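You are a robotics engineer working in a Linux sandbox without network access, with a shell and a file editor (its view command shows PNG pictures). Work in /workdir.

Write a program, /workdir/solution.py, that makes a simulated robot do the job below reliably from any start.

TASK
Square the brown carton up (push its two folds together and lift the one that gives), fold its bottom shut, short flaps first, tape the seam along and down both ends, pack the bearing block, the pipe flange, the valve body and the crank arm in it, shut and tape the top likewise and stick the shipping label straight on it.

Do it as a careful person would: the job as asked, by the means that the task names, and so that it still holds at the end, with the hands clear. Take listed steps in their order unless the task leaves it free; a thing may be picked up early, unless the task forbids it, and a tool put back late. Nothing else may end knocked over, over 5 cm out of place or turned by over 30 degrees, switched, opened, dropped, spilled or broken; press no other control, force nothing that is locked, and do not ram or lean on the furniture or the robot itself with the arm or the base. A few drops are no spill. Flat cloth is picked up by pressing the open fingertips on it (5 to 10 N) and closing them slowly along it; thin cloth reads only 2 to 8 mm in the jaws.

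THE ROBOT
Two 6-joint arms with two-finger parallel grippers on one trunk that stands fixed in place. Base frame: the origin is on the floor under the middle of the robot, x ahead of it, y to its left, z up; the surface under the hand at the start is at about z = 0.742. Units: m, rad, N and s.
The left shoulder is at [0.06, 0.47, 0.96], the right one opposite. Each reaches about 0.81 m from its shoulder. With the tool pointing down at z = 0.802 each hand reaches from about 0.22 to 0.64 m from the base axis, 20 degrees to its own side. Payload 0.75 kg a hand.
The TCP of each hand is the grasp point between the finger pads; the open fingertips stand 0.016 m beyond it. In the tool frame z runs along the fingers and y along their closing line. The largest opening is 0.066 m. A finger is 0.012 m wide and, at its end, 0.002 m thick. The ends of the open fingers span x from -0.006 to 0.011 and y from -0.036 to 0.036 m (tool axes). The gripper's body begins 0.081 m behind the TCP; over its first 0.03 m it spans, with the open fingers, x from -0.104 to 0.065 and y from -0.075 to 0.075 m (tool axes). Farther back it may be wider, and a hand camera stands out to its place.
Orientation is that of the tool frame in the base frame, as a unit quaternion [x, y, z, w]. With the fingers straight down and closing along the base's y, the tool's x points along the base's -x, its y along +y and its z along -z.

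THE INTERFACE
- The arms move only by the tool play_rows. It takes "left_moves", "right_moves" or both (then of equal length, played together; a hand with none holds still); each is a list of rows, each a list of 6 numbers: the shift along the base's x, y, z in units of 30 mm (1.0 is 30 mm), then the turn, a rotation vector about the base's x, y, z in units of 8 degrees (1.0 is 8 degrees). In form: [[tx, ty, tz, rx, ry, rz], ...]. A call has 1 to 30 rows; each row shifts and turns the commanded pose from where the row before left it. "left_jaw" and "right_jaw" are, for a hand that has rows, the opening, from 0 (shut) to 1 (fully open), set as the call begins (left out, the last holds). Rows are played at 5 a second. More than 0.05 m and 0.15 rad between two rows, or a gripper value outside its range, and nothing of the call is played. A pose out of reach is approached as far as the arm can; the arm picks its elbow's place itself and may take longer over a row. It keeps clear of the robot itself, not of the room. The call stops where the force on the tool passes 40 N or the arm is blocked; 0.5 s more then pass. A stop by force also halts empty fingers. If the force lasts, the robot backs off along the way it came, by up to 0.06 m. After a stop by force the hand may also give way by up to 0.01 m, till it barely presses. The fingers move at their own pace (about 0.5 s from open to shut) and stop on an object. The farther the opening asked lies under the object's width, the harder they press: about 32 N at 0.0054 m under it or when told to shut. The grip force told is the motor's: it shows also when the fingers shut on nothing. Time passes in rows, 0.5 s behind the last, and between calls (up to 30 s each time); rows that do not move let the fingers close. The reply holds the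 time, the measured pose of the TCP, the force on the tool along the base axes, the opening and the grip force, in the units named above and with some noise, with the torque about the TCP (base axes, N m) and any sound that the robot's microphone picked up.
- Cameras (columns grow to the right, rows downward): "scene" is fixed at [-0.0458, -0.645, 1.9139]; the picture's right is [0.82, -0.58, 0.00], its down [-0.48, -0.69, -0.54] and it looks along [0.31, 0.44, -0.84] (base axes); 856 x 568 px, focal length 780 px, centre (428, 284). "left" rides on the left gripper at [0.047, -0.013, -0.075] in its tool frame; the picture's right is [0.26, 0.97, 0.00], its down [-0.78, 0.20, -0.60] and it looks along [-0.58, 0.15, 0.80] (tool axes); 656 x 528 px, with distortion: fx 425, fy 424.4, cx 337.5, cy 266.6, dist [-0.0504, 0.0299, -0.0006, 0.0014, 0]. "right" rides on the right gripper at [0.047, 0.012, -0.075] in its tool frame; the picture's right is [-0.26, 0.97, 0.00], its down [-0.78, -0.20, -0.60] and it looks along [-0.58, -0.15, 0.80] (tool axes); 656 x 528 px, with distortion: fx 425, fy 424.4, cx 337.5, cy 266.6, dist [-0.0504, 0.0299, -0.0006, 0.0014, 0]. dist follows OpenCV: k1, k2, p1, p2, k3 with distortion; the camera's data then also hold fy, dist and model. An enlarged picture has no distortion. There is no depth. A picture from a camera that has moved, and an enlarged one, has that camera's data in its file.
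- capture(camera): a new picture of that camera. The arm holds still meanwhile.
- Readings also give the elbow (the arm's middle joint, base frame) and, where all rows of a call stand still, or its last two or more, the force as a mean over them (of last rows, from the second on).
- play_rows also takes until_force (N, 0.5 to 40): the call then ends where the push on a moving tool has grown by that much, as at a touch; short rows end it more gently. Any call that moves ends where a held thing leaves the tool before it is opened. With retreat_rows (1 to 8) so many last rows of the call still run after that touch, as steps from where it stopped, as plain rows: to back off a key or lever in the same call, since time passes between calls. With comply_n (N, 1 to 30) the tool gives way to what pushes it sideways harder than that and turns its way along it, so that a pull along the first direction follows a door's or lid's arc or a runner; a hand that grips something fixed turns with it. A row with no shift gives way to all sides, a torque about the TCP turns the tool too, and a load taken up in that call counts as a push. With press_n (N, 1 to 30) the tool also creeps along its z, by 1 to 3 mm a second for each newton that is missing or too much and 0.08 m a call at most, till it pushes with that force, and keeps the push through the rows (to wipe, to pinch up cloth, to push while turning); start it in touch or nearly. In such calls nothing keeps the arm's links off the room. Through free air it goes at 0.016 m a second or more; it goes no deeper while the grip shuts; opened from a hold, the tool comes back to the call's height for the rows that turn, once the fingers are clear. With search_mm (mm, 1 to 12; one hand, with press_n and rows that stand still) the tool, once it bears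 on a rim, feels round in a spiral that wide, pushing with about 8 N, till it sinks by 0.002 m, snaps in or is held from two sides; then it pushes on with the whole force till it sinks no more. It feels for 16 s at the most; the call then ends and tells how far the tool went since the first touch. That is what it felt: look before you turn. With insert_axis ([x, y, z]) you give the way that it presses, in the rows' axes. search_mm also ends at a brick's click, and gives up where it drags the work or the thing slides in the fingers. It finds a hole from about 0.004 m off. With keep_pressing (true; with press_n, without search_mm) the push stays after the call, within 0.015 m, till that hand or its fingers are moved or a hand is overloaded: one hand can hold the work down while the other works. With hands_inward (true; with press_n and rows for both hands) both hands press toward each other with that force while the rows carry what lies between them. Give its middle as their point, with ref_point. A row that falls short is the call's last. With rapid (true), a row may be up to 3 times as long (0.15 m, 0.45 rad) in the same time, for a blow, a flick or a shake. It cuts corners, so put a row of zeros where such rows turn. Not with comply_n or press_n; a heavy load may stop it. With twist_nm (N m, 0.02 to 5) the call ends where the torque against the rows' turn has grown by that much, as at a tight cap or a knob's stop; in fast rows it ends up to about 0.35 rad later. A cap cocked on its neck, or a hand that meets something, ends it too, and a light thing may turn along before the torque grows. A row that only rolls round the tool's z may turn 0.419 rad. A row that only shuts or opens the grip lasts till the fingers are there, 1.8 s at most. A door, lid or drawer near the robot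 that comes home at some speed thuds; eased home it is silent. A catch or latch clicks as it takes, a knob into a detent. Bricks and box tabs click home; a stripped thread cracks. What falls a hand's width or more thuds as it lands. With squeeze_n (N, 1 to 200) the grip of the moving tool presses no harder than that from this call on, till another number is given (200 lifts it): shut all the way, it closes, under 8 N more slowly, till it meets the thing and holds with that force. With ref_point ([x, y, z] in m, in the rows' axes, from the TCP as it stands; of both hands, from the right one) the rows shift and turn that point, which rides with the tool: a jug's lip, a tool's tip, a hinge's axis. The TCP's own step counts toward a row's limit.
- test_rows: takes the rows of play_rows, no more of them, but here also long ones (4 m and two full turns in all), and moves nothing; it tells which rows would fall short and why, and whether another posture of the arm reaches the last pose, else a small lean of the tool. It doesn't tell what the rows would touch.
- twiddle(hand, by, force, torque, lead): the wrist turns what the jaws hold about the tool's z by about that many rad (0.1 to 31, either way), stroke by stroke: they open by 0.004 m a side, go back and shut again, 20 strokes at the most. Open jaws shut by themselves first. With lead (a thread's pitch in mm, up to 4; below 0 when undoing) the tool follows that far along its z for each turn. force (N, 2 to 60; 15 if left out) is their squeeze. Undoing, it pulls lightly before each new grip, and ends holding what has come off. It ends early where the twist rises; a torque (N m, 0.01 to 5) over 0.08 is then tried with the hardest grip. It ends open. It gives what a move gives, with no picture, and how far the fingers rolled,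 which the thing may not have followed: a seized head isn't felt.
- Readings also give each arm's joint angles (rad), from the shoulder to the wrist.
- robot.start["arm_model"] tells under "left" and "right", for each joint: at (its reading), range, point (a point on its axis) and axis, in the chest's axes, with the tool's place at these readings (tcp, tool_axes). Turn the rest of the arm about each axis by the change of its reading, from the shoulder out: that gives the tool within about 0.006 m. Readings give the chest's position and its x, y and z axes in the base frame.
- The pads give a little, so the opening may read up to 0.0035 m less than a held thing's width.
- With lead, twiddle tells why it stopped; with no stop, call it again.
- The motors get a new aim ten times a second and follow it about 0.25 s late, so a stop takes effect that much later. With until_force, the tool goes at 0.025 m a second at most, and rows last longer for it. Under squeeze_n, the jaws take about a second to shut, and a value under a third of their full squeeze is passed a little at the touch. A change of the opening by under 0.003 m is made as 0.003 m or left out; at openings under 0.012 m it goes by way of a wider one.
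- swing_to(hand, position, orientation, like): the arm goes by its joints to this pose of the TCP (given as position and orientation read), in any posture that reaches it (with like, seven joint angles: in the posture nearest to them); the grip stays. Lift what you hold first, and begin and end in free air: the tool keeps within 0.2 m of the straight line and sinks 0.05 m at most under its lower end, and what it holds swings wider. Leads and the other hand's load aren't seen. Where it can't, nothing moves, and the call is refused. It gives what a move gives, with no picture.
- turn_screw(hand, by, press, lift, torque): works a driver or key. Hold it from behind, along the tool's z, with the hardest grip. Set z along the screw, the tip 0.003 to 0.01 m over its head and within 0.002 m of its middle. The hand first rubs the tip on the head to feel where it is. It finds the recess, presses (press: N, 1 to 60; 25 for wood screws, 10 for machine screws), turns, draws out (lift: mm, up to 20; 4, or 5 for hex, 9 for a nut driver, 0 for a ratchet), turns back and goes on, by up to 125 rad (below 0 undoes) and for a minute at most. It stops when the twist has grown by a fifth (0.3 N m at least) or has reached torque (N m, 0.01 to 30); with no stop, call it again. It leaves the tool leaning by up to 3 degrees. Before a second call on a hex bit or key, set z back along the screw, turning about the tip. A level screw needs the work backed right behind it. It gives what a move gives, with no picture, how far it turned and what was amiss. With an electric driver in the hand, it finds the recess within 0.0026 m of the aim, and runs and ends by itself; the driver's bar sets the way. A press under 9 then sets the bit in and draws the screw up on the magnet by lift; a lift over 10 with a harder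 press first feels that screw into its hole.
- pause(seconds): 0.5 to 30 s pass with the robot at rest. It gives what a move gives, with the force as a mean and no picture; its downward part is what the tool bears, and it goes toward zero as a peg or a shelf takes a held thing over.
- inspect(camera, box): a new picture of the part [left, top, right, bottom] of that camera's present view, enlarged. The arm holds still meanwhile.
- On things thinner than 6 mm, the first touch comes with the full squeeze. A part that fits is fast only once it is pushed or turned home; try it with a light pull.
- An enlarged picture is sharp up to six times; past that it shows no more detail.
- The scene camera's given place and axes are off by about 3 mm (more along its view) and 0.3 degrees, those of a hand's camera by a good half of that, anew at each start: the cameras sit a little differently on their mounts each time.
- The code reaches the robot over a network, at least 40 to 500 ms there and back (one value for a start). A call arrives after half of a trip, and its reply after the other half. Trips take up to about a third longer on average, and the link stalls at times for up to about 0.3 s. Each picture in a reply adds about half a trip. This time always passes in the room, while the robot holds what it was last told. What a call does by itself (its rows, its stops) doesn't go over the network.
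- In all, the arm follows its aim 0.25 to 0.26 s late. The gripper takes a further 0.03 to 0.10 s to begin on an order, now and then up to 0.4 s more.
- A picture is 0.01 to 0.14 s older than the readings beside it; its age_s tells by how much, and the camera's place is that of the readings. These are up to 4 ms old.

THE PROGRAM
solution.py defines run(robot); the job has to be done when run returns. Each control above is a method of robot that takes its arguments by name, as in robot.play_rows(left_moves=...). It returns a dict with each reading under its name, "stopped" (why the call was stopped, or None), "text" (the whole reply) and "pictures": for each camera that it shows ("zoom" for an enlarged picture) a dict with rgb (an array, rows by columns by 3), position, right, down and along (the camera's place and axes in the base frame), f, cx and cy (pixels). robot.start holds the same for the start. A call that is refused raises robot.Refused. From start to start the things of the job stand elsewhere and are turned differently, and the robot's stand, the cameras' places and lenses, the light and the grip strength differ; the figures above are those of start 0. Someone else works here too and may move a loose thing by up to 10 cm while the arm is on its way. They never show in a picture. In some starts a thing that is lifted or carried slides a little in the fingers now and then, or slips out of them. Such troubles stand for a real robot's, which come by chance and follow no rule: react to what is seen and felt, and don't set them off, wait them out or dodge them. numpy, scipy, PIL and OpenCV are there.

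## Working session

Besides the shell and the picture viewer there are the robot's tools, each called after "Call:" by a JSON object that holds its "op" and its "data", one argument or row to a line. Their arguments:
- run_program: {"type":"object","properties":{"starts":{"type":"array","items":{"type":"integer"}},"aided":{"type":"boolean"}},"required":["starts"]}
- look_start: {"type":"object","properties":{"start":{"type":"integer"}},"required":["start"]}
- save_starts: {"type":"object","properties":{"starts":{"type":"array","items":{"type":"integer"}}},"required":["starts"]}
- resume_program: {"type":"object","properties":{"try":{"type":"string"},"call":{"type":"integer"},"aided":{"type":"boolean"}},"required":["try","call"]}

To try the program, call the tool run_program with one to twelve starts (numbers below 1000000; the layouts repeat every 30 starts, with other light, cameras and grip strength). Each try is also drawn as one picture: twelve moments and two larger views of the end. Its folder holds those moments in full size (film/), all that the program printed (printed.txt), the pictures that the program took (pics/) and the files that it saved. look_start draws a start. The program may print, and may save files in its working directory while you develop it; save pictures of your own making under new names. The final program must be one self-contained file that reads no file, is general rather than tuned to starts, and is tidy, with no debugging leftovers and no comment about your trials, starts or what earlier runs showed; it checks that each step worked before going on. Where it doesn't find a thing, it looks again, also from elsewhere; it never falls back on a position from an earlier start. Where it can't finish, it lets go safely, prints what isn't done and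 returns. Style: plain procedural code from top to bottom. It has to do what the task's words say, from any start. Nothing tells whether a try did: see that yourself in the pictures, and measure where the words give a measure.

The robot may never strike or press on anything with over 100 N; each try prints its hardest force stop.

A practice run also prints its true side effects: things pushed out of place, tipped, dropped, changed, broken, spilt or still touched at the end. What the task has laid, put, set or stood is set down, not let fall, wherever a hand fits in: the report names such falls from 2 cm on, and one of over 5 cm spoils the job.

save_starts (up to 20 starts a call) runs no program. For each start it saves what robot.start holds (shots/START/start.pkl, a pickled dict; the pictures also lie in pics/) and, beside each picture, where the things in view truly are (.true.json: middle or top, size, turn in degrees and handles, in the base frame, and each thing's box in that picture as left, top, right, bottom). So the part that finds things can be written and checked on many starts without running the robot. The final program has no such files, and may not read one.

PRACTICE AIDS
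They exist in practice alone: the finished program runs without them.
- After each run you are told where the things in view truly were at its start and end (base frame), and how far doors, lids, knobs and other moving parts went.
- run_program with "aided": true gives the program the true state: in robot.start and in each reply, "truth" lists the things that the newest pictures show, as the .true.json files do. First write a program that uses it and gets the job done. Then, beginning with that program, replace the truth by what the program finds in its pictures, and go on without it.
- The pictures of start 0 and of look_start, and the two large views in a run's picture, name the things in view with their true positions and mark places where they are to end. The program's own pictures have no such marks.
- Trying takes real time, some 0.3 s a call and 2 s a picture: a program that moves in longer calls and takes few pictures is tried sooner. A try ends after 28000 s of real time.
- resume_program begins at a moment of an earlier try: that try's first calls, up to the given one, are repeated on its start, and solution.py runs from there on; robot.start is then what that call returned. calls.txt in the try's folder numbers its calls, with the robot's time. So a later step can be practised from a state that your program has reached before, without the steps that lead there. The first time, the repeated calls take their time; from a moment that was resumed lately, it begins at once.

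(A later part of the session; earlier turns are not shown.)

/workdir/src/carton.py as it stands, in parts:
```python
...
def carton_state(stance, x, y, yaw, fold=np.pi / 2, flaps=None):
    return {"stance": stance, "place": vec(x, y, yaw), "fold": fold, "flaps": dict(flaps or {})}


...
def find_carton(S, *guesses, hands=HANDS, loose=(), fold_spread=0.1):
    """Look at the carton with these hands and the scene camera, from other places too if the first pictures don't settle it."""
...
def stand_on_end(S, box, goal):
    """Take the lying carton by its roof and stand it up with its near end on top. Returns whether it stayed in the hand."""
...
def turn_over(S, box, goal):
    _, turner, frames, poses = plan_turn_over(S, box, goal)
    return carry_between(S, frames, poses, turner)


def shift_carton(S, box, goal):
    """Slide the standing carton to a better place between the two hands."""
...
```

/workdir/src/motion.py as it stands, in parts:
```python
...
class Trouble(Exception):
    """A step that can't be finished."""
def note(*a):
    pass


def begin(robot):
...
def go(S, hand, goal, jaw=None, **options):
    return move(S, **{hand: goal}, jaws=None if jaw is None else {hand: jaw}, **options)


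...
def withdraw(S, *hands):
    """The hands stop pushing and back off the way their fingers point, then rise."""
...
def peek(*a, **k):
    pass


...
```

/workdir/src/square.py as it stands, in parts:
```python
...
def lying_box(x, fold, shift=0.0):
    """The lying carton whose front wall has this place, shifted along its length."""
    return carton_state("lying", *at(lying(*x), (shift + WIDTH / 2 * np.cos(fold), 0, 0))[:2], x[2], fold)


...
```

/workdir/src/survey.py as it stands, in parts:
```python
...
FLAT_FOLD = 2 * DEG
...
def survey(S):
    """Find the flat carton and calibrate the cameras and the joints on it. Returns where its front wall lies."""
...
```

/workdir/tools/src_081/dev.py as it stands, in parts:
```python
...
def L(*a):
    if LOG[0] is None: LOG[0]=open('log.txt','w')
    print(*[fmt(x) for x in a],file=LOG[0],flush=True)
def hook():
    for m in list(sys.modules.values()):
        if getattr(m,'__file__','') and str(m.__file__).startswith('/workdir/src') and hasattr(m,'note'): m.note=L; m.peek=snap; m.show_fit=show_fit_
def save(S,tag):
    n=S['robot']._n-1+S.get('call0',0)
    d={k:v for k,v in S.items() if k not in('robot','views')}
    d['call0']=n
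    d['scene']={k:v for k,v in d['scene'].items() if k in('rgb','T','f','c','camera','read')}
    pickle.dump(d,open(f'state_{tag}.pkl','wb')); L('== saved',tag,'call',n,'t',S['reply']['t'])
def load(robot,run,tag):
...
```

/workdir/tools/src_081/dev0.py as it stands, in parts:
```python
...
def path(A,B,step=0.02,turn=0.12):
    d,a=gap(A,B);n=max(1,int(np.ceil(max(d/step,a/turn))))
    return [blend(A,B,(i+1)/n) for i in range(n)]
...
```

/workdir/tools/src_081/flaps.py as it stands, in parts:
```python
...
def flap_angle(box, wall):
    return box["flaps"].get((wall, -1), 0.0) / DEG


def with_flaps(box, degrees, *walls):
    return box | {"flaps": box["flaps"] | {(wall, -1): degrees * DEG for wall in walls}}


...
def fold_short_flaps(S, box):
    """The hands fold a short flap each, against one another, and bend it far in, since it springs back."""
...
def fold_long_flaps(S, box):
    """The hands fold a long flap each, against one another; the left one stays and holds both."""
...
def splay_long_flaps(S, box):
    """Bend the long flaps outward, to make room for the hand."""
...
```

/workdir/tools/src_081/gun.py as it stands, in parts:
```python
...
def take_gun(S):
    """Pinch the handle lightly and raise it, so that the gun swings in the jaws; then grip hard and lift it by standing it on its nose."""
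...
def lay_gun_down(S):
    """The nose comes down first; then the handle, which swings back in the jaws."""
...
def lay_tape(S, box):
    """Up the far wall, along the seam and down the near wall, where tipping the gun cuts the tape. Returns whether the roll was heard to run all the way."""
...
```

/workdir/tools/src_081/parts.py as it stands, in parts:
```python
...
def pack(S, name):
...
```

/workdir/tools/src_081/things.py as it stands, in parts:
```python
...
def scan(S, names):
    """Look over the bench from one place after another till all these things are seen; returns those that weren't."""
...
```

```bash
cd /workdir; cat > src/main.py <<'EOF'
from square import *

# ---------------------------------------------------------------- the job

UPPER_FLAPS = FLAP_KEYS[:4]


def working_place(S, stance, y, yaw):
    """The standing carton as near to the robot as the bench's edge allows."""
    flaps = {key: SHUT for key in FLAP_KEYS[4:] if stance == "upright"}
    return carton_state(stance, max(0.36, S["mat"][0] - 0.072), y, yaw * DEG, flaps=flaps)


def look_round(S):
    S["box"] = lying_box(survey(S), FLAT_FOLD)
    missing = scan(S, SHAPES)
    if missing:
        raise Trouble("the %s can't be found" % missing[0])
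    find_carton(S, S["box"], fold_spread=0.01)


def stand_bottom_up(S):
    for _ in range(3):
        box, goal = S["box"], working_place(S, "bottom up", -0.06, 62)
        stand_on_end(S, box, goal)
        if find_carton(S, goal | {"fold": box["fold"]}, box, loose=UPPER_FLAPS)["stance"] == "bottom up":
            return
    raise Trouble("the carton doesn't stand on end")


def shut_short_flaps(S):
    for _ in range(4):
        box = S["box"]
        if min(flap_angle(box, hand) for hand in HANDS) > 72:
            return
        fold_short_flaps(S, box)
        find_carton(S, *(with_flaps(box, degrees, *HANDS) for degrees in (82, 55)), box, loose=UPPER_FLAPS)
    raise Trouble("the short flaps don't stay in")


def shut_long_flaps(S):
    """Ends with the left hand holding both flaps down."""
    for _ in range(3):
        box = S["box"]
        fold_long_flaps(S, box)
        held = find_carton(S, with_flaps(box, 90, *WALLS), with_flaps(with_flaps(box, 90, *WALLS), 45, "front"), hands=["right"], loose=UPPER_FLAPS[::2])
        peek(S, "long")
        if min(flap_angle(held, wall) for wall in LONG_FLAP.values()) > 80:
            return
        withdraw(S, "left")
        find_carton(S, *(with_flaps(box | {"place": held["place"]}, degrees, "front", "back") for degrees in (35, 10, 60)), loose=UPPER_FLAPS)
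    raise Trouble("the long flaps don't shut")


def tape_shut(S):
    box = S["box"]
    take_gun(S)
    heard_all = lay_tape(S, box)
    lay_gun_down(S)
    box = find_carton(S, box, *(with_flaps(box, degrees, "front", "back") for degrees in (60, 35)), loose=UPPER_FLAPS[::2])
    peek(S, "taped")
    note("taped", heard_all)
    if min(flap_angle(box, wall) for wall in LONG_FLAP.values()) < 82:
        raise Trouble("the tape doesn't hold")
    S["box"] = with_flaps(box, 90, *WALLS)


def bring_to(S, y, yaw, within):
    """Slide the carton to its working place, unless it stands near enough."""
    for _ in range(3):
        box = S["box"]
        goal = box | {"place": working_place(S, box["stance"], y, yaw)["place"]}
        if np.all(np.abs(box["place"] - goal["place"]) < within):
            return
        shift_carton(S, box, goal)
        find_carton(S, goal, box)


def turn_upright(S):
    for _ in range(3):
        bring_to(S, -0.06, 66, (0.03, 0.025, 7 * DEG))
        box, goal = S["box"], working_place(S, "upright", -0.06, 66)
        turn_over(S, box, goal)
        if find_carton(S, goal, box, loose=UPPER_FLAPS)["stance"] == "upright":
            return
    raise Trouble("the carton isn't turned over")


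def open_for_packing(S):
    bring_to(S, -0.02, 63, (0.012, 0.012, 5 * DEG))
    for _ in range(2):
        box = S["box"]
        splay_long_flaps(S, box)
        box = find_carton(S, *(with_flaps(box, degrees, "front", "back") for degrees in (-30, -10)), loose=UPPER_FLAPS)
        if max(flap_angle(box, wall) for wall in LONG_FLAP.values()) < -12:
            return


def pack_parts(S):
    for name in PARTS:
        pack(S, name)
        find_carton(S, S["box"], loose=UPPER_FLAPS)


STEPS = [("seen", look_round), ("square", square_up), ("up", stand_bottom_up), ("short1", shut_short_flaps), ("long1", shut_long_flaps), ("tape1", tape_shut),
         ("over", turn_upright), ("open", open_for_packing), ("packed", pack_parts), ("short2", shut_short_flaps), ("long2", shut_long_flaps), ("tape2", tape_shut),
         ("label", stick_label)]
EOF
cat >> src/dev.py <<'EOF'
def drive(robot,steps,first=None,last=None,run=None):
    import traceback,time,motion
    names=[n for n,_ in steps]
    S=load(robot,run,first) if first else motion.begin(robot)
    for n,f in steps[names.index(first)+1 if first else 0:names.index(last)+1 if last else None]:
        t0=time.process_time()
        try: f(S)
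        except Exception as e:
            L('!! FAILED',n,repr(e),traceback.format_exc()[-600:] if not isinstance(e,Trouble) else '')
            print('FAILED',n,repr(e)); return S
        save(S,n); L('cpu',round(time.process_time()-t0,1))
    return S
EOF
cat > solution.py <<'EOF'
import sys; sys.path[:0]=['/workdir/src','/workdir/tools']
from main import *
from dev import *
hook()
def run(robot):
    drive(robot,STEPS,last='up')
EOF
python3 -c "import solution"; python3 - <<'EOF'
import pickle
d=pickle.load(open('/workdir/tools/layouts.pkl','rb'))
for k in range(30):
    c=d[k]['brown carton']; print(k,c['centre'][:2],round(c['yaw']+90),end=' | ')
EOF
```

```text
0 [0.445, 0.017] 3 | 1 [0.473, 0.07] -4 | 2 [0.43, 0.025] 0 | 3 [0.393, -0.025] 13 | 4 [0.369, 0.056] 8 | 5 [0.393, 0.111] 4 | 6 [np.float64(0.36), np.float64(-0.013)] 12 | 7 [0.488, 0.025] -11 | 8 [0.447, 0.015] 15 | 9 [0.405, 0.058] 24 | 10 [0.451, -0.015] -8 | 11 [0.452, 0.031] 7 | 12 [0.492, -0.002] -11 | 13 [0.485, -0.017] 3 | 14 [0.408, 0.046] -5 | 15 [0.404, -0.089] 35 | 16 [0.36, 0.046] -12 | 17 [0.419, 0.032] -13 | 18 [0.404, 0.036] 11 | 19 [0.43, 0.075] 0 | 20 [0.418, -0.029] 13 | 21 [0.503, 0.02] -15 | 22 [0.415, 0.032] 2 | 23 [0.392, 0.085] 0 | 24 [0.43, 0.014] 19 | 25 [0.479, 0.001] -22 | 26 [0.427, -0.051] 15 | 27 [0.474, 0.079] 9 | 28 [0.498, 0.044] 2 | 29 [0.415, 0.073] -14 | 
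```

Call:
{"op": "run_program", "data": {
  "starts": [0,1,2,3],
  "aided": true
}}

```text
start 0: the program ran to its end; ended at 229 s after 136 calls; force stops 0; side effects: none; picture: runs/082_start0/film.png
truly, at the start (base frame, m): brown carton middle [0.445, 0.017, 0.744], turned -87.0 degrees; bearing block middle [0.39, 0.24, 0.754], turned 95.0 degrees; brown carton inside top [0.401, 0.015, 0.82], turned -87.0 degrees; pipe flange middle [0.354, -0.331, 0.756], turned -84.0 degrees; valve body middle [0.444, 0.35, 0.757], turned -10.0 degrees; crank arm middle [0.36, -0.424, 0.752], turned 10.0 degrees; shipping label middle [0.546, 0.272, 0.815], turned -98.0 degrees; brown carton back bottom flap middle [0.364, -0.137, 0.753], turned to 0.0 degrees (shut 90.0, open 0.0); brown carton back wall middle [0.453, -0.132, 0.753], turned to 178.0 degrees (shut 90.0, open 0.0); brown carton right wall middle [0.455, -0.168, 0.746], turned to 2.0 degrees (shut 90.0, open 0.0); brown carton back top flap middle [0.542, -0.128, 0.753], turned to 0.0 degrees (shut 90.0, open 0.0); brown carton left bottom flap middle [0.359, 0.048, 0.75], turned to 0.0 degrees (shut 90.0, open 0.0); brown carton front bottom flap middle [0.357, 0.013, 0.744], turned to 0.0 degrees (shut 90.0, open 0.0); brown carton left wall middle [0.444, 0.052, 0.75], turned to 2.0 degrees (shut 90.0, open 0.0); brown carton left top flap middle [0.528, 0.057, 0.75], turned to 0.0 degrees (shut 90.0, open 0.0); label feeder middle [0.572, 0.268, 0.777], turned -98.0 degrees
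truly, at the end (base frame, m): brown carton middle [0.445, 0.001, 0.868], turned 151.0 degrees; bearing block middle [0.39, 0.24, 0.754], turned 95.0 degrees; brown carton inside top [0.409, -0.067, 0.913], turned 151.0 degrees; pipe flange middle [0.354, -0.331, 0.756], turned -84.0 degrees; valve body middle [0.444, 0.35, 0.757], turned -10.0 degrees; crank arm middle [0.36, -0.424, 0.752], turned 10.0 degrees; shipping label middle [0.546, 0.272, 0.815], turned -98.0 degrees; brown carton right bottom flap middle [0.31, -0.013, 0.953], turned to 0.0 degrees (shut 90.0, open 0.0); brown carton back bottom flap middle [0.372, -0.134, 0.957], turned to 0.1 degrees (shut 90.0, open 0.0); brown carton front bottom flap middle [0.445, 0.001, 0.957], turned to 0.1 degrees (shut 90.0, open 0.0); brown carton right wall middle [0.31, -0.014, 0.868], turned to 89.7 degrees (shut 90.0, open 0.0); brown carton back wall middle [0.372, -0.134, 0.868], turned to 90.3 degrees (shut 90.0, open 0.0); brown carton left bottom flap middle [0.507, -0.12, 0.953], turned to -0.0 degrees (shut 90.0, open 0.0); brown carton right top flap middle [0.31, -0.013, 0.784], turned to 0.0 degrees (shut 90.0, open 0.0); brown carton left wall middle [0.507, -0.12, 0.868], turned to 89.7 degrees (shut 90.0, open 0.0); brown carton back top flap middle [0.372, -0.134, 0.78], turned to 0.0 degrees (shut 90.0, open 0.0)
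truly, parts that move: brown carton back bottom flap turns from 90 (shut) to 0 (open) degrees: 0 at the start, 0 to 0.1 on the way, 0.1 at the end; brown carton back wall turns from 90 (shut) to 0 (open) degrees: 178 at the start, 45 to 178 on the way, 90.3 at the end; brown carton right wall turns from 90 (shut) to 0 (open) degrees: 2 at the start, 2 to 135 on the way, 89.7 at the end; brown carton back top flap turns from 90 (shut) to 0 (open) degrees: 0 at the start, 0 to 0 on the way, 0 at the end; brown carton left bottom flap turns from 90 (shut) to 0 (open) degrees: 0 at the start, 0 to 0 on the way, -0 at the end; brown carton front bottom flap turns from 90 (shut) to 0 (open) degrees: 0 at the start, 0 to 0.1 on the way, 0.1 at the end; brown carton left wall turns from 90 (shut) to 0 (open) degrees: 2 at the start, 2 to 135 on the way, 89.7 at the end; brown carton left top flap turns from 90 (shut) to 0 (open) degrees: 0 at the start, 0 to 0 on the way, -0 at the end

start 1: the program ran to its end; ended at 288 s after 155 calls; force stops 0; side effects: none; picture: runs/082_start1/film.png
truly, at the start (base frame, m): brown carton middle [0.473, 0.07, 0.744], turned -94.0 degrees; bearing block middle [0.339, 0.483, 0.754], turned -94.0 degrees; brown carton inside top [0.428, 0.073, 0.82], turned -94.0 degrees; pipe flange middle [0.317, -0.331, 0.756], turned 78.0 degrees; valve body middle [0.346, 0.31, 0.757], turned 95.0 degrees; crank arm middle [0.289, -0.498, 0.752], turned 91.0 degrees; shipping label middle [0.474, 0.306, 0.815], turned -95.0 degrees; brown carton back bottom flap middle [0.373, -0.073, 0.753], turned to 0.0 degrees (shut 90.0, open 0.0); brown carton back wall middle [0.462, -0.08, 0.753], turned to 178.0 degrees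 (shut 90.0, open 0.0); brown carton front bottom flap middle [0.384, 0.076, 0.744], turned to 0.0 degrees (shut 90.0, open 0.0); brown carton back top flap middle [0.55, -0.086, 0.753], turned to 0.0 degrees (shut 90.0, open 0.0); label feeder middle [0.5, 0.304, 0.777], turned -95.0 degrees; brown carton left bottom flap middle [0.39, 0.111, 0.75], turned to 0.0 degrees (shut 90.0, open 0.0); brown carton left wall middle [0.475, 0.105, 0.75], turned to 2.0 degrees (shut 90.0, open 0.0); brown carton front top flap middle [0.561, 0.063, 0.744], turned to 0.0 degrees (shut 90.0, open 0.0); brown carton left top flap middle [0.56, 0.099, 0.75], turned to 0.0 degrees (shut 90.0, open 0.0)
truly, at the end (base frame, m): brown carton middle [0.408, 0.005, 0.868], turned 151.0 degrees; bearing block middle [0.339, 0.483, 0.754], turned -94.0 degrees; brown carton inside top [0.37, -0.062, 0.913], turned 151.0 degrees; pipe flange middle [0.317, -0.331, 0.756], turned 78.0 degrees; valve body middle [0.346, 0.31, 0.757], turned 95.0 degrees; crank arm middle [0.289, -0.498, 0.752], turned 91.0 degrees; shipping label middle [0.474, 0.306, 0.815], turned -95.0 degrees; brown carton right bottom flap middle [0.268, -0.006, 0.953], turned to -0.0 degrees (shut 90.0, open 0.0); brown carton back bottom flap middle [0.324, -0.124, 0.957], turned to 0.1 degrees (shut 90.0, open 0.0); brown carton front bottom flap middle [0.408, 0.005, 0.957], turned to 0.1 degrees (shut 90.0, open 0.0); brown carton right wall middle [0.268, -0.006, 0.868], turned to 86.0 degrees (shut 90.0, open 0.0); brown carton back wall middle [0.324, -0.125, 0.868], turned to 94.0 degrees (shut 90.0, open 0.0); brown carton left bottom flap middle [0.464, -0.114, 0.953], turned to -0.0 degrees (shut 90.0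, open 0.0); brown carton right top flap middle [0.268, -0.006, 0.784], turned to -0.0 degrees (shut 90.0, open 0.0); brown carton left wall middle [0.464, -0.114, 0.868], turned to 86.0 degrees (shut 90.0, open 0.0); brown carton back top flap middle [0.324, -0.125, 0.78], turned to 0.0 degrees (shut 90.0, open 0.0)
truly, parts that move: brown carton back bottom flap turns from 90 (shut) to 0 (open) degrees: 0 at the start, 0 to 0.1 on the way, 0.1 at the end; brown carton back wall turns from 90 (shut) to 0 (open) degrees: 178 at the start, 45 to 178 on the way, 94 at the end; brown carton front bottom flap turns from 90 (shut) to 0 (open) degrees: 0 at the start, 0 to 0.1 on the way, 0.1 at the end; brown carton back top flap turns from 90 (shut) to 0 (open) degrees: 0 at the start, 0 to 0 on the way, 0 at the end; brown carton left bottom flap turns from 90 (shut) to 0 (open) degrees: 0 at the start, 0 to 0 on the way, -0 at the end; brown carton left wall turns from 90 (shut) to 0 (open) degrees: 2 at the start, 2 to 135 on the way, 86 at the end; brown carton front top flap turns from 90 (shut) to 0 (open) degrees: 0 at the start, 0 to 0.1 on the way, 0.1 at the end; brown carton left top flap turns from 90 (shut) to 0 (open) degrees: 0 at the start, 0 to 0 on the way, -0 at the end

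start 2: the program ran to its end; ended at 284 s after 158 calls; force stops 0; side effects: none; picture: runs/082_start2/film.png
truly, at the start (base frame, m): brown carton middle [0.43, 0.025, 0.744], turned -90.0 degrees; bearing block middle [0.435, 0.369, 0.754], turned -28.0 degrees; brown carton inside top [0.385, 0.025, 0.82], turned -90.0 degrees; pipe flange middle [0.273, -0.281, 0.757], turned -61.0 degrees; valve body middle [0.286, 0.367, 0.757], turned -24.0 degrees; crank arm middle [0.311, -0.532, 0.752], turned -16.0 degrees; shipping label middle [0.45, 0.26, 0.815], turned -90.0 degrees; label feeder middle [0.476, 0.26, 0.777], turned -90.0 degrees; brown carton left bottom flap middle [0.345, 0.06, 0.75], turned to 0.0 degrees (shut 90.0, open 0.0); brown carton left wall middle [0.43, 0.06, 0.75], turned to 2.0 degrees (shut 90.0, open 0.0); brown carton front bottom flap middle [0.341, 0.025, 0.744], turned to 0.0 degrees (shut 90.0, open 0.0); brown carton back bottom flap middle [0.341, -0.125, 0.753], turned to 0.0 degrees (shut 90.0, open 0.0); brown carton left top flap middle [0.515, 0.06, 0.75], turned to 0.0 degrees (shut 90.0, open 0.0); brown carton front top flap middle [0.519, 0.025, 0.744], turned to 0.0 degrees (shut 90.0, open 0.0); brown carton back wall middle [0.43, -0.125, 0.753], turned to 178.0 degrees (shut 90.0, open 0.0); brown carton back top flap middle [0.519, -0.125, 0.753], turned to 0.0 degrees (shut 90.0, open 0.0)
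truly, at the end (base frame, m): brown carton middle [0.394, 0.007, 0.868], turned 152.0 degrees; bearing block middle [0.435, 0.369, 0.754], turned -28.0 degrees; brown carton inside top [0.358, -0.061, 0.913], turned 152.0 degrees; pipe flange middle [0.273, -0.281, 0.757], turned -61.0 degrees; valve body middle [0.286, 0.367, 0.757], turned -24.0 degrees; crank arm middle [0.311, -0.532, 0.752], turned -16.0 degrees; shipping label middle [0.45, 0.26, 0.815], turned -90.0 degrees; brown carton right bottom flap middle [0.259, -0.008, 0.953], turned to 0.0 degrees (shut 90.0, open 0.0); brown carton back bottom flap middle [0.321, -0.129, 0.957], turned to 0.2 degrees (shut 90.0, open 0.0); brown carton front bottom flap middle [0.394, 0.007, 0.957], turned to 0.1 degrees (shut 90.0, open 0.0); brown carton right wall middle [0.259, -0.009, 0.868], turned to 89.7 degrees (shut 90.0, open 0.0); brown carton back wall middle [0.321, -0.129, 0.868], turned to 90.3 degrees (shut 90.0, open 0.0); brown carton left bottom flap middle [0.456, -0.114, 0.953], turned to -0.0 degrees (shut 90.0, open 0.0); brown carton right top flap middle [0.259, -0.008, 0.784], turned to 0.0 degrees (shut 90.0, open 0.0); brown carton left wall middle [0.456, -0.114, 0.868], turned to 89.7 degrees (shut 90.0, open 0.0); brown carton back top flap middle [0.321, -0.129, 0.78], turned to 0.1 degrees (shut 90.0, open 0.0)
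truly, parts that move: brown carton left bottom flap turns from 90 (shut) to 0 (open) degrees: 0 at the start, 0 to 0 on the way, -0 at the end; brown carton left wall turns from 90 (shut) to 0 (open) degrees: 2 at the start, 2 to 135 on the way, 89.7 at the end; brown carton front bottom flap turns from 90 (shut) to 0 (open) degrees: 0 at the start, 0 to 0.1 on the way, 0.1 at the end; brown carton back bottom flap turns from 90 (shut) to 0 (open) degrees: 0 at the start, 0 to 0.2 on the way, 0.2 at the end; brown carton left top flap turns from 90 (shut) to 0 (open) degrees: 0 at the start, 0 to 0 on the way, -0 at the end; brown carton front top flap turns from 90 (shut) to 0 (open) degrees: 0 at the start, 0 to 0.1 on the way, 0.1 at the end; brown carton back wall turns from 90 (shut) to 0 (open) degrees: 178 at the start, 45 to 178 on the way, 90.3 at the end; brown carton back top flap turns from 90 (shut) to 0 (open) degrees: 0 at the start, 0 to 0.1 on the way, 0.1 at the end

start 3: the program ran to its end; ended at 261 s after 151 calls; force stops 0; side effects: none; picture: runs/082_start3/film.png
truly, at the start (base frame, m): brown carton middle [0.393, -0.025, 0.744], turned -77.0 degrees; bearing block middle [0.323, 0.351, 0.754], turned 129.0 degrees; brown carton inside top [0.349, -0.035, 0.82], turned -77.0 degrees; pipe flange middle [0.288, -0.272, 0.756], turned -89.0 degrees; valve body middle [0.308, 0.479, 0.757], turned 122.0 degrees; crank arm middle [0.334, -0.504, 0.752], turned 36.0 degrees; shipping label middle [0.45, 0.308, 0.815], turned -100.0 degrees; brown carton back wall middle [0.426, -0.171, 0.753], turned to 178.0 degrees (shut 90.0, open 0.0); brown carton back bottom flap middle [0.339, -0.191, 0.753], turned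 to 0.0 degrees (shut 90.0, open 0.0); brown carton back top flap middle [0.513, -0.152, 0.753], turned to 0.0 degrees (shut 90.0, open 0.0); label feeder middle [0.475, 0.303, 0.777], turned -100.0 degrees; brown carton front bottom flap middle [0.306, -0.045, 0.744], turned to 0.0 degrees (shut 90.0, open 0.0); brown carton left wall middle [0.385, 0.009, 0.75], turned to 2.0 degrees (shut 90.0, open 0.0); brown carton left bottom flap middle [0.302, -0.01, 0.75], turned to 0.0 degrees (shut 90.0, open 0.0); brown carton front top flap middle [0.479, -0.005, 0.744], turned to 0.0 degrees (shut 90.0, open 0.0); brown carton left top flap middle [0.468, 0.028, 0.75], turned to 0.0 degrees (shut 90.0, open 0.0)
truly, at the end (base frame, m): brown carton middle [0.398, 0.007, 0.868], turned 152.0 degrees; bearing block middle [0.323, 0.351, 0.754], turned 129.0 degrees; brown carton inside top [0.361, -0.061, 0.913], turned 152.0 degrees; pipe flange middle [0.288, -0.272, 0.756], turned -89.0 degrees; valve body middle [0.308, 0.479, 0.757], turned 122.0 degrees; crank arm middle [0.334, -0.504, 0.752], turned 36.0 degrees; shipping label middle [0.45, 0.308, 0.815], turned -100.0 degrees; brown carton right bottom flap middle [0.263, -0.007, 0.953], turned to -0.0 degrees (shut 90.0, open 0.0); brown carton back bottom flap middle [0.324, -0.129, 0.957], turned to -0.7 degrees (shut 90.0, open 0.0); brown carton front bottom flap middle [0.397, 0.007, 0.957], turned to 0.1 degrees (shut 90.0, open 0.0); brown carton right wall middle [0.263, -0.007, 0.868], turned to 90.0 degrees (shut 90.0, open 0.0); brown carton back wall middle [0.324, -0.128, 0.868], turned to 90.0 degrees (shut 90.0, open 0.0); brown carton left bottom flap middle [0.459, -0.114, 0.953], turned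 to -0.0 degrees (shut 90.0, open 0.0); brown carton right top flap middle [0.263, -0.007, 0.784], turned to -0.0 degrees (shut 90.0, open 0.0); brown carton left wall middle [0.459, -0.114, 0.868], turned to 90.0 degrees (shut 90.0, open 0.0); brown carton back top flap middle [0.324, -0.128, 0.78], turned to 0.0 degrees (shut 90.0, open 0.0)
truly, parts that move: brown carton back wall turns from 90 (shut) to 0 (open) degrees: 178 at the start, 45 to 178 on the way, 90 at the end; brown carton back bottom flap turns from 90 (shut) to 0 (open) degrees: 0 at the start, -1 to 0.2 on the way, -0.7 at the end; brown carton back top flap turns from 90 (shut) to 0 (open) degrees: 0 at the start, 0 to 0 on the way, 0 at the end; brown carton front bottom flap turns from 90 (shut) to 0 (open) degrees: 0 at the start, 0 to 0.1 on the way, 0.1 at the end; brown carton left wall turns from 90 (shut) to 0 (open) degrees: 2 at the start, 2 to 135 on the way, 90 at the end; brown carton left bottom flap turns from 90 (shut) to 0 (open) degrees: 0 at the start, 0 to 0 on the way, -0 at the end; brown carton front top flap turns from 90 (shut) to 0 (open) degrees: 0 at the start, 0 to 0.1 on the way, 0.1 at the end; brown carton left top flap turns from 90 (shut) to 0 (open) degrees: 0 at the start, 0 to 0 on the way, -0 at the end
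```

```bash
cd /workdir; for d in $(ls -d runs/* | tail -4); do echo $d; grep -v "^glide\|^bear\|^spot" $d/log.txt | cut -c1-260; done
```

```text
runs/082_start0
guess [0.4442, 0.0046, 0.1047] 0.9236
calibrated [0.4435, 0.0234, 0.061] [0.94, 0.96, 0.99, 0.98, 0.97, 0.98, 1.0, 0.91, 0.99, 0.98, 0.92, 0.97, 0.99] [-1.0904, 0.3545, -0.2, 0.1082, 2.7772, -3.467] [0.5106, -0.3274, 0.0852, 0.8225, -0.685, 0.9122]
carton fit lying [0.4484, -0.0506] [3.4, 1.9] 0.91
== saved seen call 59 t 102.4
cpu 8.6
ratings [1.5, 1.42, 10.16, 2.0, 1.07, 2.08, 4.16, 4.09]
mat [294.4064, -30.486, -0.1073]
lifted 0.0092 [0.7012, 15.5755, -0.3661] [-119.4558, 8.4065, 1.184] [244.3615, -32.2449, 35.9613] -2.8027 1.4639
lifted carton [0.443, 0.029, 0.744] -91.0 0 kw=168.5 lw=11.5 rw=11.5
spun carton [0.445, 0.032, 0.744] -92.0 0 kw=166 lw=14 rw=14
38 [-129.6823, 6.2707, -0.3623] [212.8477, -28.3545, 99.5301] 0.0049 0.0057
38 carton [0.446, 0.03, 0.744] -91.0 0 kw=140.6 lw=39.4 rw=39.4
84 [-31.9051, 4.2729, 5.6759] [202.0648, -33.974, 155.1575]
84 carton [0.443, -0.065, 0.749] -94.0 3 kw=91.3 lw=88.7 rw=88.7
sweep 90.0 [195.263, -32.6062, 154.9151] [-4.6, -4.9, 16.2]
off carton [0.443, -0.065, 0.744] -94.0 0 kw=90.6 lw=89.4 rw=89.4
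sweep 102.0 [167.2063, -29.5373, 153.6772] [-4.1, -4.6, 9.4]
sweep 116.0 [127.2296, -31.3813, 142.3305] [-6.7, -5.5, 3.7]
116 carton [0.443, -0.065, 0.744] -94.0 0 kw=64.5 lw=115.5 rw=115.5
sweep 135.0 [85.3892, -33.6108, 114.0454] [-5.5, -6.9, 5.7]
135 carton [0.443, -0.065, 0.744] -94.0 0 kw=45 lw=135 rw=135
135 carton [0.443, -0.063, 0.744] -94.0 0 kw=45 lw=135 rw=135
sweep 95.0 [184.7961, -30.1973, 153.1737] [8.9, 6.5, -1.4]
free carton [0.444, -0.063, 0.744] -94.0 0 kw=87.2 lw=92.8 rw=92.8
carton fit lying [0.4431, -0.0531] [-3.0, 92.7] 0.91
squared carton [0.444, -0.063, 0.744] -94.0 0 kw=87.2 lw=92.8 rw=92.8
== saved square call 111 t 195.4
cpu 0.8
stand right 0.8495
in carton [0.447, -0.062, 0.744] -93.0 0 kw=87.4 lw=92.6 rw=92.6
width 0.0026
up carton [0.446, -0.063, 0.789] -94.0 1 kw=89.4 lw=90.6 rw=90.6
half carton [0.325, -0.027, 0.878] -122.0 46 kw=90.5 lw=89.5 rw=89.5
width 0.0026
over carton [0.446, 0.0, 0.874] 151.0 89 kw=90.5 lw=89.5 rw=89.5
down [-0.0013, -0.0008, -0.0003, -0.0037, 0.0026, 0.0013] [0.0013, 0.0008, 0.0103]
down carton [0.447, 0.002, 0.875] 151.0 90 kw=90.5 lw=89.5 rw=89.5
free carton [0.445, 0.001, 0.868] 151.0 90 kw=90.3 lw=89.7 rw=89.7
carton fit bottom up [0.407, -0.0613] [62.2, 89.4, 1.7, 1.8, 1.9, -1.1] 0.94
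== saved up call 136 t 229.0
cpu 0.5
runs/082_start1
guess [0.4798, 0.0766, -0.1047] 0.9392
calibrated [0.4716, 0.0675, -0.0679] [1.0, 0.94, 1.0, 0.94, 0.9, 0.89, 0.99, 0.95, 0.97, 0.94, 0.88, 0.94, 1.0] [-0.2449, -0.0274, -0.169, 0.7647, 1.0267, -1.5691] [-0.1306, 0.2206, -0.0238, -0.9486, 1.1178, -2.904]
carton fit lying [0.4667, -0.0076] [-3.9, 1.7] 0.89
== saved seen call 56 t 110.4
cpu 8.3
ratings [1.65, 1.42, 9.54, 2.07, 0.88, -0.57, 4.72, 5.59]
drag [0.452, 0.03, 0.0873] 1.2546 [1.52, 1.42, 10.76, 5.15, 1.37, 1.82, 1.55, 5.44]
above carton [0.473, 0.07, 0.744] -94.0 0 kw=178 lw=2
start carton [0.473, 0.07, 0.744] -94.0 0 kw=178 lw=2
carton fit lying [0.4581, -0.0469] [2.5, 1.8] 0.96
dragged carton [0.455, 0.03, 0.744] -88.0 0 kw=178 lw=2
ratings [1.59, 1.42, 10.65, 5.36, 1.31, 1.84, 2.16, 5.51]
mat [292.7517, -32.3736, -3.0554]
lifted 0.0092 [0.8286, 15.1911, -0.3575] [-118.0564, 4.4729, 2.2135] [247.3151, -30.1709, 33.5057] -2.0504 1.3623
lifted carton [0.455, 0.037, 0.744] -90.0 0 kw=167.9 lw=12.1
spun carton [0.457, 0.04, 0.744] -90.0 0 kw=166.4 lw=13.6
38 [-126.3989, 3.0224, 0.6414] [216.314, -26.8413, 98.0045] 0.0041 0.005
38 carton [0.458, 0.038, 0.744] -90.0 0 kw=140 lw=40 rw=40
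84 [-28.6439, -1.4836, 3.967] [202.7421, -33.2266, 153.471]
84 carton [0.454, -0.058, 0.748] -92.0 2 kw=90.1 lw=89.9
sweep 90.0 [195.3318, -32.5971, 152.7867] [-3.0, -2.5, 15.6]
off carton [0.454, -0.058, 0.744] -92.0 0 kw=88.8 lw=91.2 rw=91.2
sweep 102.0 [170.468, -30.4719, 151.0484] [-5.5, -3.7, 9.4]
sweep 116.0 [131.1045, -31.9702, 139.6868] [-7.8, -5.8, 3.0]
116 carton [0.454, -0.058, 0.744] -92.0 0 kw=63.9 lw=116.1 rw=116.1
sweep 135.0 [88.0942, -33.3429, 111.9243] [-8.1, -6.7, 5.6]
135 carton [0.454, -0.056, 0.744] -92.0 0 kw=45 lw=135 rw=135
135 carton [0.455, -0.054, 0.744] -91.0 0 kw=45 lw=135 rw=135
sweep 95.0 [185.0411, -30.4844, 153.2289] [7.6, 6.6, 0.1]
free carton [0.456, -0.061, 0.744] -90.0 0 kw=94 lw=86 rw=86
carton fit lying [0.4556, -0.0685] [0.6, 86.1] 0.9
squared carton [0.456, -0.061, 0.744] -90.0 0 kw=94 lw=86 rw=86
== saved square call 126 t 242.4
cpu 1.3
stand right 0.9915
in carton [0.461, -0.059, 0.744] -90.0 0 kw=94.2 lw=85.8 rw=85.8
width 0.0027
up carton [0.458, -0.064, 0.787] -90.0 1 kw=93.8 lw=86.2 rw=86.2
half carton [0.307, -0.051, 0.875] -120.0 45 kw=93.9 lw=86.1 rw=86.1
width 0.0027
over carton [0.407, 0.005, 0.876] 151.0 89 kw=93.9 lw=86.1 rw=86.1
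down [-0.0012, -0.0002, -0.002, 0.0048, -0.0012, 0.0058] [0.0012, 0.0002, 0.004]
down carton [0.408, 0.005, 0.869] 151.0 90 kw=93.9 lw=86.1 rw=86.1
free carton [0.408, 0.005, 0.868] 151.0 90 kw=94 lw=86 rw=86
carton fit bottom up [0.3652, -0.0625] [61.3, 86.1, 1.5, 1.9, 0.4, -0.9] 0.91
== saved up call 155 t 286.2
cpu 0.5
runs/082_start2
guess [0.4241, 0.0209, 0.0524] 0.9199
calibrated [0.4322, 0.0255, -0.0012] [0.99, 0.95, 0.99, 0.9, 0.89, 0.99, 0.98, 0.89, 0.98, 0.96, 0.92, 0.96, 0.99] [0.4834, -0.0912, -0.0437, -1.4109, -0.2907, 1.2818] [-0.6325, 0.2929, 0.0181, 1.051, -0.262, -0.9869]
carton fit lying [0.4323, -0.0487] [-0.1, 2.0] 0.92
== saved seen call 56 t 108.9
cpu 8.1
ratings [1.44, 1.42, 12.64, 1.52, 1.87, -0.11, 4.66, 2.59]
drag [0.412, 0.0, 0.0873] 1.0425 [1.32, 1.42, 11.24, 3.65, 1.37, 1.07, 4.19, 1.28]
above carton [0.43, 0.025, 0.744] -90.0 0 kw=178 lw=2 rw=2
start carton [0.43, 0.025, 0.744] -90.0 0 kw=178 lw=2 rw=2
carton fit lying [0.4211, -0.076] [6.1, 2.0] 0.95
dragged carton [0.411, -0.003, 0.744] -84.0 0 kw=178 lw=2 rw=2
ratings [1.26, 1.42, 11.38, 3.75, 1.4, 1.13, 3.62, 1.59]
mat [293.1624, -33.568, -4.2861]
lifted 0.0092 [0.2965, 17.2874, -0.4052] [-120.7286, 13.5714, 2.9454] [243.2318, -31.7967, 31.5923] -3.2493 1.6421
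lifted carton [0.408, 0.009, 0.744] -87.0 0 kw=168.2 lw=11.8 rw=11.8
spun carton [0.412, 0.011, 0.744] -88.0 0 kw=165.6 lw=14.4 rw=14.4
38 [-128.4584, 12.9332, 1.2566] [210.2083, -30.3195, 98.4669] 0.0025 0.0014
38 carton [0.41, 0.01, 0.744] -88.0 0 kw=139.2 lw=40.8 rw=40.8
84 [-29.0788, 8.5481, 9.0435] [201.1366, -31.1715, 152.9544]
84 carton [0.414, -0.089, 0.749] -89.0 2 kw=90.1 lw=89.9 rw=89.9
sweep 90.0 [195.9442, -31.7437, 151.49] [-2.3, -3.1, 12.1]
off carton [0.413, -0.088, 0.744] -90.0 0 kw=90.3 lw=89.7 rw=89.7
sweep 102.0 [169.547, -29.2868, 150.2922] [-4.1, -4.0, 7.9]
sweep 116.0 [130.4836, -31.5797, 139.3266] [-5.2, -5.4, 2.2]
116 carton [0.413, -0.088, 0.744] -90.0 0 kw=64.8 lw=115.2 rw=115.2
sweep 135.0 [87.3496, -35.3549, 110.3842] [-5.7, -5.5, 2.9]
135 carton [0.413, -0.086, 0.744] -90.0 0 kw=45 lw=135 rw=135
135 carton [0.413, -0.084, 0.744] -90.0 0 kw=45 lw=135 rw=135
sweep 95.0 [185.4112, -31.8337, 152.783] [8.4, 5.4, -1.3]
free carton [0.414, -0.083, 0.744] -90.0 0 kw=87.2 lw=92.8 rw=92.8
carton fit lying [0.4157, -0.0789] [0.4, 93.0] 0.88
squared carton [0.414, -0.083, 0.744] -90.0 0 kw=87.2 lw=92.8 rw=92.8
== saved square call 130 t 241.0
cpu 1.3
stand right 0.9915
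in carton [0.419, -0.082, 0.744] -89.0 0 kw=87.5 lw=92.5 rw=92.5
width 0.0025
up carton [0.419, -0.078, 0.794] -89.0 0 kw=89.3 lw=90.7 rw=90.7
half carton [0.284, -0.067, 0.878] -119.0 45 kw=90.4 lw=89.6 rw=89.6
width 0.0025
over carton [0.396, 0.006, 0.875] 152.0 89 kw=90.4 lw=89.6 rw=89.6
down [-0.0004, -0.0005, -0.0015, -0.0006, 0.0061, -0.0083] [0.0004, 0.0005, 0.0095]
down carton [0.396, 0.006, 0.873] 152.0 90 kw=90.4 lw=89.6 rw=89.6
free carton [0.394, 0.007, 0.868] 152.0 90 kw=90.3 lw=89.7 rw=89.7
carton fit bottom up [0.3594, -0.0609] [61.9, 89.6, 1.8, 2.0, 0.9, -1.8] 0.93
== saved up call 158 t 282.5
cpu 0.6
runs/082_start3
guess [0.4011, -0.032, 0.3665] 0.9226
calibrated [0.3954, -0.022, 0.2256] [1.0, 0.99, 0.91, 0.99, 0.93, 0.91, 0.99, 0.92, 1.0, 0.91, 0.87, 0.87, 0.99] [-0.5167, 0.0716, -0.0761, 0.4823, 0.2744, -7.3845] [-1.3793, -0.3221, -0.2114, 4.2329, 0.3758, -1.1023]
carton fit lying [0.4123, -0.0953] [12.9, 1.9] 0.95
== saved seen call 56 t 102.3
cpu 8.1
ratings [0.74, 1.42, 9.9, 9.58, 0.96, 3.84, 1.97, 0.63]
drag [0.452, 0.03, -0.0873] 1.2011 [1.66, 1.42, 11.24, 5.48, 1.37, 1.45, 4.19, 1.29]
above carton [0.393, -0.025, 0.744] -77.0 0 kw=178 lw=2
start carton [0.393, -0.025, 0.744] -77.0 0 kw=178 lw=2
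carton fit lying [0.4466, -0.0475] [-5.2, 1.9] 0.91
dragged carton [0.45, 0.025, 0.744] -95.0 0 kw=178 lw=2
ratings [1.68, 1.42, 11.13, 5.71, 1.34, 1.61, 4.19, 1.11]
mat [295.1428, -30.6811, 1.2604]
lifted 0.0092 [2.4157, 17.8321, -0.4245] [-119.2749, -17.3894, 2.1676] [246.2798, -29.0828, 36.3437] -1.729 1.2501
lifted carton [0.453, 0.034, 0.744] -97.0 0 kw=168 lw=12 rw=12
spun carton [0.456, 0.037, 0.744] -98.0 0 kw=165.6 lw=14.4 rw=14.4
38 [-128.9947, -17.7498, 0.7082] [211.8387, -28.1202, 102.9145] 0.0056 0.005
38 carton [0.457, 0.035, 0.744] -98.0 0 kw=138.4 lw=41.6 rw=41.6
84 [-29.3586, -20.9612, 5.3379] [202.8025, -33.4682, 156.4906]
84 carton [0.442, -0.062, 0.748] -99.0 2 kw=90.4 lw=89.6 rw=89.6
sweep 90.0 [197.6999, -33.6131, 155.9408] [-3.7, -4.6, 14.4]
off carton [0.441, -0.062, 0.744] -99.0 0 kw=90.4 lw=89.6 rw=89.6
sweep 102.0 [169.0074, -31.4728, 154.1238] [-4.4, -4.2, 8.3]
sweep 116.0 [130.6933, -32.0582, 142.9532] [-6.6, -5.9, 1.6]
116 carton [0.441, -0.062, 0.744] -99.0 0 kw=64.3 lw=115.7 rw=115.7
sweep 135.0 [88.161, -35.81, 114.7551] [-6.6, -7.8, 4.5]
135 carton [0.442, -0.061, 0.744] -99.0 0 kw=45 lw=135 rw=135
135 carton [0.442, -0.059, 0.744] -99.0 0 kw=45 lw=135 rw=135
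sweep 95.0 [186.2268, -30.3932, 156.419] [7.5, 6.8, -0.9]
free carton [0.441, -0.064, 0.744] -97.0 0 kw=88.3 lw=91.7 rw=91.7
carton fit lying [0.4448, -0.0586] [-7.3, 91.7] 0.91
squared carton [0.441, -0.064, 0.744] -97.0 0 kw=88.3 lw=91.7 rw=91.7
== saved square call 123 t 222.6
cpu 1.3
stand right 0.8863
in carton [0.446, -0.064, 0.744] -98.0 0 kw=88.7 lw=91.3 rw=91.3
width 0.0025
up carton [0.444, -0.065, 0.788] -98.0 1 kbf=-1 kw=89.5 lw=90.5 rw=90.5
half carton [0.3, -0.051, 0.876] -125.0 45 kw=90.3 lw=89.7 rw=89.7
width 0.0025
over carton [0.396, 0.005, 0.873] 152.0 89 kw=90.3 lw=89.7 rw=89.7
down [-0.0013, -0.0021, -0.0017, 0.0031, 0.0002, 0.0038] [0.0013, 0.0021, 0.0037]
down carton [0.398, 0.007, 0.869] 152.0 90 kw=90 lw=90 rw=90
free carton [0.398, 0.007, 0.868] 152.0 90 kw=90 lw=90 rw=90
carton fit bottom up [0.3634, -0.0583] [61.9, 90.0, 1.1, 1.2, 0.9, 0.0] 0.92
== saved up call 151 t 260.5
cpu 0.5
```

```bash
cd /workdir
cat > tools/go.sh <<'EOF'
#!/bin/bash
# usage: go.sh [run tag] [last] : write the dev driver
cd /workdir
if [ -n "$2" ]; then A="first='$2',run='$1',"; grep "== saved $2 " runs/$1/log.txt; fi
[ -n "$3" ] && A="${A}last='$3'"
cat > solution.py <<EOT
import sys; sys.path[:0]=['/workdir/src','/workdir/tools']
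from main import *
from dev import *
hook()
def run(robot):
    drive(robot,STEPS,$A)
EOT
python3 -c "import solution"
EOF
cat > tools/lg.sh <<'EOF'
#!/bin/bash
# usage: lg.sh run [from-tag] [exclude regex] : the log without the chatty lines
d=/workdir/runs/$1; [ -z "$1" ] && d=$(ls -d /workdir/runs/* | tail -1); echo $d
if [ -n "$2" ]; then sed -n "/== saved $2 /,\$p" $d/log.txt; else cat $d/log.txt; fi | grep -v "^glide\|^bear\|^spot\|^r \|^sweep\|^cpu\|^lower\|^span${3:+\\|$3}" | cut -c1-${W:-230} | tail -${N:-150}
EOF
chmod +x tools/*.sh; tools/go.sh 082_start1 up
```

```text
== saved up call 155 t 286.2
```

Call:
{"op": "resume_program", "data": {
  "try": "082_start1",
  "call": 155,
  "aided": true
}}

```text
start 1: the program ran to its end; ended at 478 s after 120 calls; force stops 0; side effects: ct box right is still touched; ct box right top is still touched; ct gun is still touched; ct box left is still touched; ct box front bottom is still touched; picture: runs/083_start1/film.png
truly, at the start (base frame, m): brown carton middle [0.473, 0.07, 0.744], turned -94.0 degrees; bearing block middle [0.339, 0.483, 0.754], turned -94.0 degrees; brown carton inside top [0.428, 0.073, 0.82], turned -94.0 degrees; pipe flange middle [0.317, -0.331, 0.756], turned 78.0 degrees; valve body middle [0.346, 0.31, 0.757], turned 95.0 degrees; crank arm middle [0.289, -0.498, 0.752], turned 91.0 degrees; shipping label middle [0.474, 0.306, 0.815], turned -95.0 degrees; brown carton back bottom flap middle [0.373, -0.073, 0.753], turned to 0.0 degrees (shut 90.0, open 0.0); brown carton back wall middle [0.462, -0.08, 0.753], turned to 178.0 degrees (shut 90.0, open 0.0); brown carton front bottom flap middle [0.384, 0.076, 0.744], turned to 0.0 degrees (shut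 90.0, open 0.0); brown carton back top flap middle [0.55, -0.086, 0.753], turned to 0.0 degrees (shut 90.0, open 0.0); label feeder middle [0.5, 0.304, 0.777], turned -95.0 degrees; brown carton left bottom flap middle [0.39, 0.111, 0.75], turned to 0.0 degrees (shut 90.0, open 0.0); brown carton left wall middle [0.475, 0.105, 0.75], turned to 2.0 degrees (shut 90.0, open 0.0); brown carton front top flap middle [0.561, 0.063, 0.744], turned to 0.0 degrees (shut 90.0, open 0.0); brown carton left top flap middle [0.56, 0.099, 0.75], turned to 0.0 degrees (shut 90.0, open 0.0)
truly, at the end (base frame, m): brown carton middle [0.286, 0.092, 0.868], turned 176.0 degrees; bearing block middle [0.339, 0.483, 0.754], turned -94.0 degrees; brown carton inside top [0.274, 0.029, 0.929], turned 176.0 degrees; pipe flange middle [0.317, -0.331, 0.756], turned 78.0 degrees; valve body middle [0.346, 0.31, 0.757], turned 95.0 degrees; crank arm middle [0.289, -0.498, 0.752], turned 91.0 degrees; shipping label middle [0.474, 0.306, 0.815], turned -95.0 degrees; brown carton left wall middle [0.392, 0.009, 0.901], turned to 92.5 degrees (shut 90.0, open 0.0); brown carton left bottom flap middle [0.349, 0.022, 0.943], turned to 87.9 degrees (shut 90.0, open 0.0); red tape gun middle [0.413, -0.037, 1.018], turned -23.0 degrees; brown carton back bottom flap middle [0.268, -0.032, 0.991], turned to 3.1 degrees (shut 90.0, open 0.0); brown carton left top flap middle [0.4, -0.012, 0.819], turned to 1.5 degrees (shut 90.0, open 0.0); brown carton front bottom flap middle [0.277, 0.114, 0.953], turned to -0.1 degrees (shut 90.0, open 0.0); brown carton back wall middle [0.277, -0.057, 0.906], turned to 87.6 degrees (shut 90.0, open 0.0); brown carton front top flap middle [0.295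, 0.068, 0.783], turned to 2.3 degrees (shut 90.0, open 0.0); brown carton right bottom flap middle [0.203, 0.038, 0.927], turned to 81.9 degrees (shut 90.0, open 0.0)
truly, parts that move: brown carton back bottom flap turns from 90 (shut) to 0 (open) degrees: 0 at the start, 0 to 17 on the way, 3.1 at the end; brown carton back wall turns from 90 (shut) to 0 (open) degrees: 178 at the start, 45 to 178 on the way, 87.6 at the end; brown carton front bottom flap turns from 90 (shut) to 0 (open) degrees: 0 at the start, -20.4 to 42.8 on the way, -0.1 at the end; brown carton back top flap turns from 90 (shut) to 0 (open) degrees: 0 at the start, -5.6 to 0 on the way, -0.5 at the end; brown carton left bottom flap turns from 90 (shut) to 0 (open) degrees: 0 at the start, 0 to 146.1 on the way, 87.9 at the end; brown carton left wall turns from 90 (shut) to 0 (open) degrees: 2 at the start, 2 to 135 on the way, 92.5 at the end; brown carton front top flap turns from 90 (shut) to 0 (open) degrees: 0 at the start, 0 to 2.6 on the way, 2.3 at the end; brown carton left top flap turns from 90 (shut) to 0 (open) degrees: 0 at the start, 0 to 2.4 on the way, 1.5 at the end
FAILED tape1 Trouble('the tape gun has slipped out of the hand')
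```

```bash
cd /workdir; tools/lg.sh
```

```text
/workdir/runs/083_start1
short plan 0.7619 [-28.604, 4.4545, 287.8024, -0.1632, 10.692, 261.6997, 8.7626, 0.9113, 281.3878, -0.2259, 14.0981, 275.3494] [0.0259, 0.0348]
above carton [0.408, 0.005, 0.868] 151.0 90 kw=94 lw=86 rw=86
start carton [0.408, 0.005, 0.868] 151.0 90 kw=94 lw=86 rw=86
a carton [0.393, 0.012, 0.868] 153.0 90 kw=87.3 lbf=51.3 lw=92.7 rbf=56.5 rw=92.7
b carton [0.395, 0.011, 0.868] 154.0 90 ftf=2.1 kw=88.8 lbf=82.3 lw=91.2 rbf=84
bent carton [0.395, 0.011, 0.868] 154.0 90 ftf=1.8 kw=88.3 lbf=145.9 lw=91.7 rbf=135.3
reached [[0.0267, 0.0233, 0.0235], [-0.0267, 0.0254, 0.0208]]
free carton [0.396, 0.011, 0.868] 154.0 90 ftf=1.3 kw=89.3 lbf=88.5 lw=90.7 rbf=81.9
carton fit bottom up [0.3627, -0.0617] [64.8, 90.6, 1.9, 85.8, -0.4, 83.2] 0.93
== saved short1 call 193 t 343.9
long plan 1.0053 [-45.0, 180.0, 15.6448, -35.9795, 193.5878] [0.0403, 0.0039]
above carton [0.396, 0.011, 0.868] 154.0 90 kw=89.3 lbf=88.5 lw=90.7 rbf=81.9 rw=90.7
start carton [0.396, 0.011, 0.868] 154.0 90 ftf=1.3 kw=89.3 lbf=88.5 rbf=81.9 rw=90.7
40 carton [0.407, 0.02, 0.868] 155.0 90 fbf=33.5 kbf=14.6 ktf=-4.4 kw=91.3 lbf=88.5 lw=88.7 rbf=83.1 rw=88.7
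40-90 carton [0.415, 0.048, 0.868] 157.0 90 fbf=22.1 kbf=4.8 ktf=-1.4 kw=92 lbf=88.5 lw=88 rbf=81.9 rw=88
90 carton [0.401, 0.06, 0.868] 164.0 90 fbf=22.1 kbf=2.8 kw=92.3 lbf=88.4 lw=87.7 rbf=89.4 rw=87.7
held carton [0.398, 0.06, 0.87] 163.0 90 fbf=23 ftf=1.4 kbf=3 kw=92.6 lbf=88.3 rbf=117 rw=87.4
carton fit bottom up [0.3585, -0.0514] [69.5, 93.0, 89.0, 89.9] 0.15
carton fit bottom up [0.3562, -0.0585] [72.7, 90.8, 45.2, 90.0] 0.18
carton fit bottom up [0.3707, -0.0138] [73.6, 88.3, 90.0, 84.5] 0.68
carton fit bottom up [0.3707, -0.0138] [73.6, 88.3, 47.0, 80.9] 0.62
long carton [0.397, 0.06, 0.871] 163.0 90 fbf=22.5 ftf=1.4 kbf=3 kw=92.6 lbf=88.3 rbf=117.9 rw=87.4
== saved long1 call 221 t 384.0
raise 0.4276
swung carton [0.395, 0.061, 0.872] 163.0 90 fbf=21.9 kbf=3 kw=92.6 lbf=88.3 rbf=118.6 rw=87.4
stood carton [0.395, 0.061, 0.872] 163.0 90 fbf=21.9 kbf=3.1 kw=92.6 lbf=88.3 rbf=118.6 rw=87.4
grip [-2.1785, -0.6633, 4.2163] [-0.2213, 2.0085, -0.0842] 36.9916 [[2.3, 282, 117], [2.0, 290, 122], [2.6, 281, 116]]
beside carton [0.395, 0.061, 0.873] 163.0 90 fbf=21.7 kbf=3.1 kw=92.6 lbf=88.3 rbf=118.8 rw=87.4
middle carton [0.315, 0.072, 0.868] 173.0 90 fbf=13.1 kbf=7.1 kw=87.6 lbf=88.2 rbf=115.5 rw=92.5
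!! FAILED tape1 Trouble('the tape gun has slipped out of the hand') 
```

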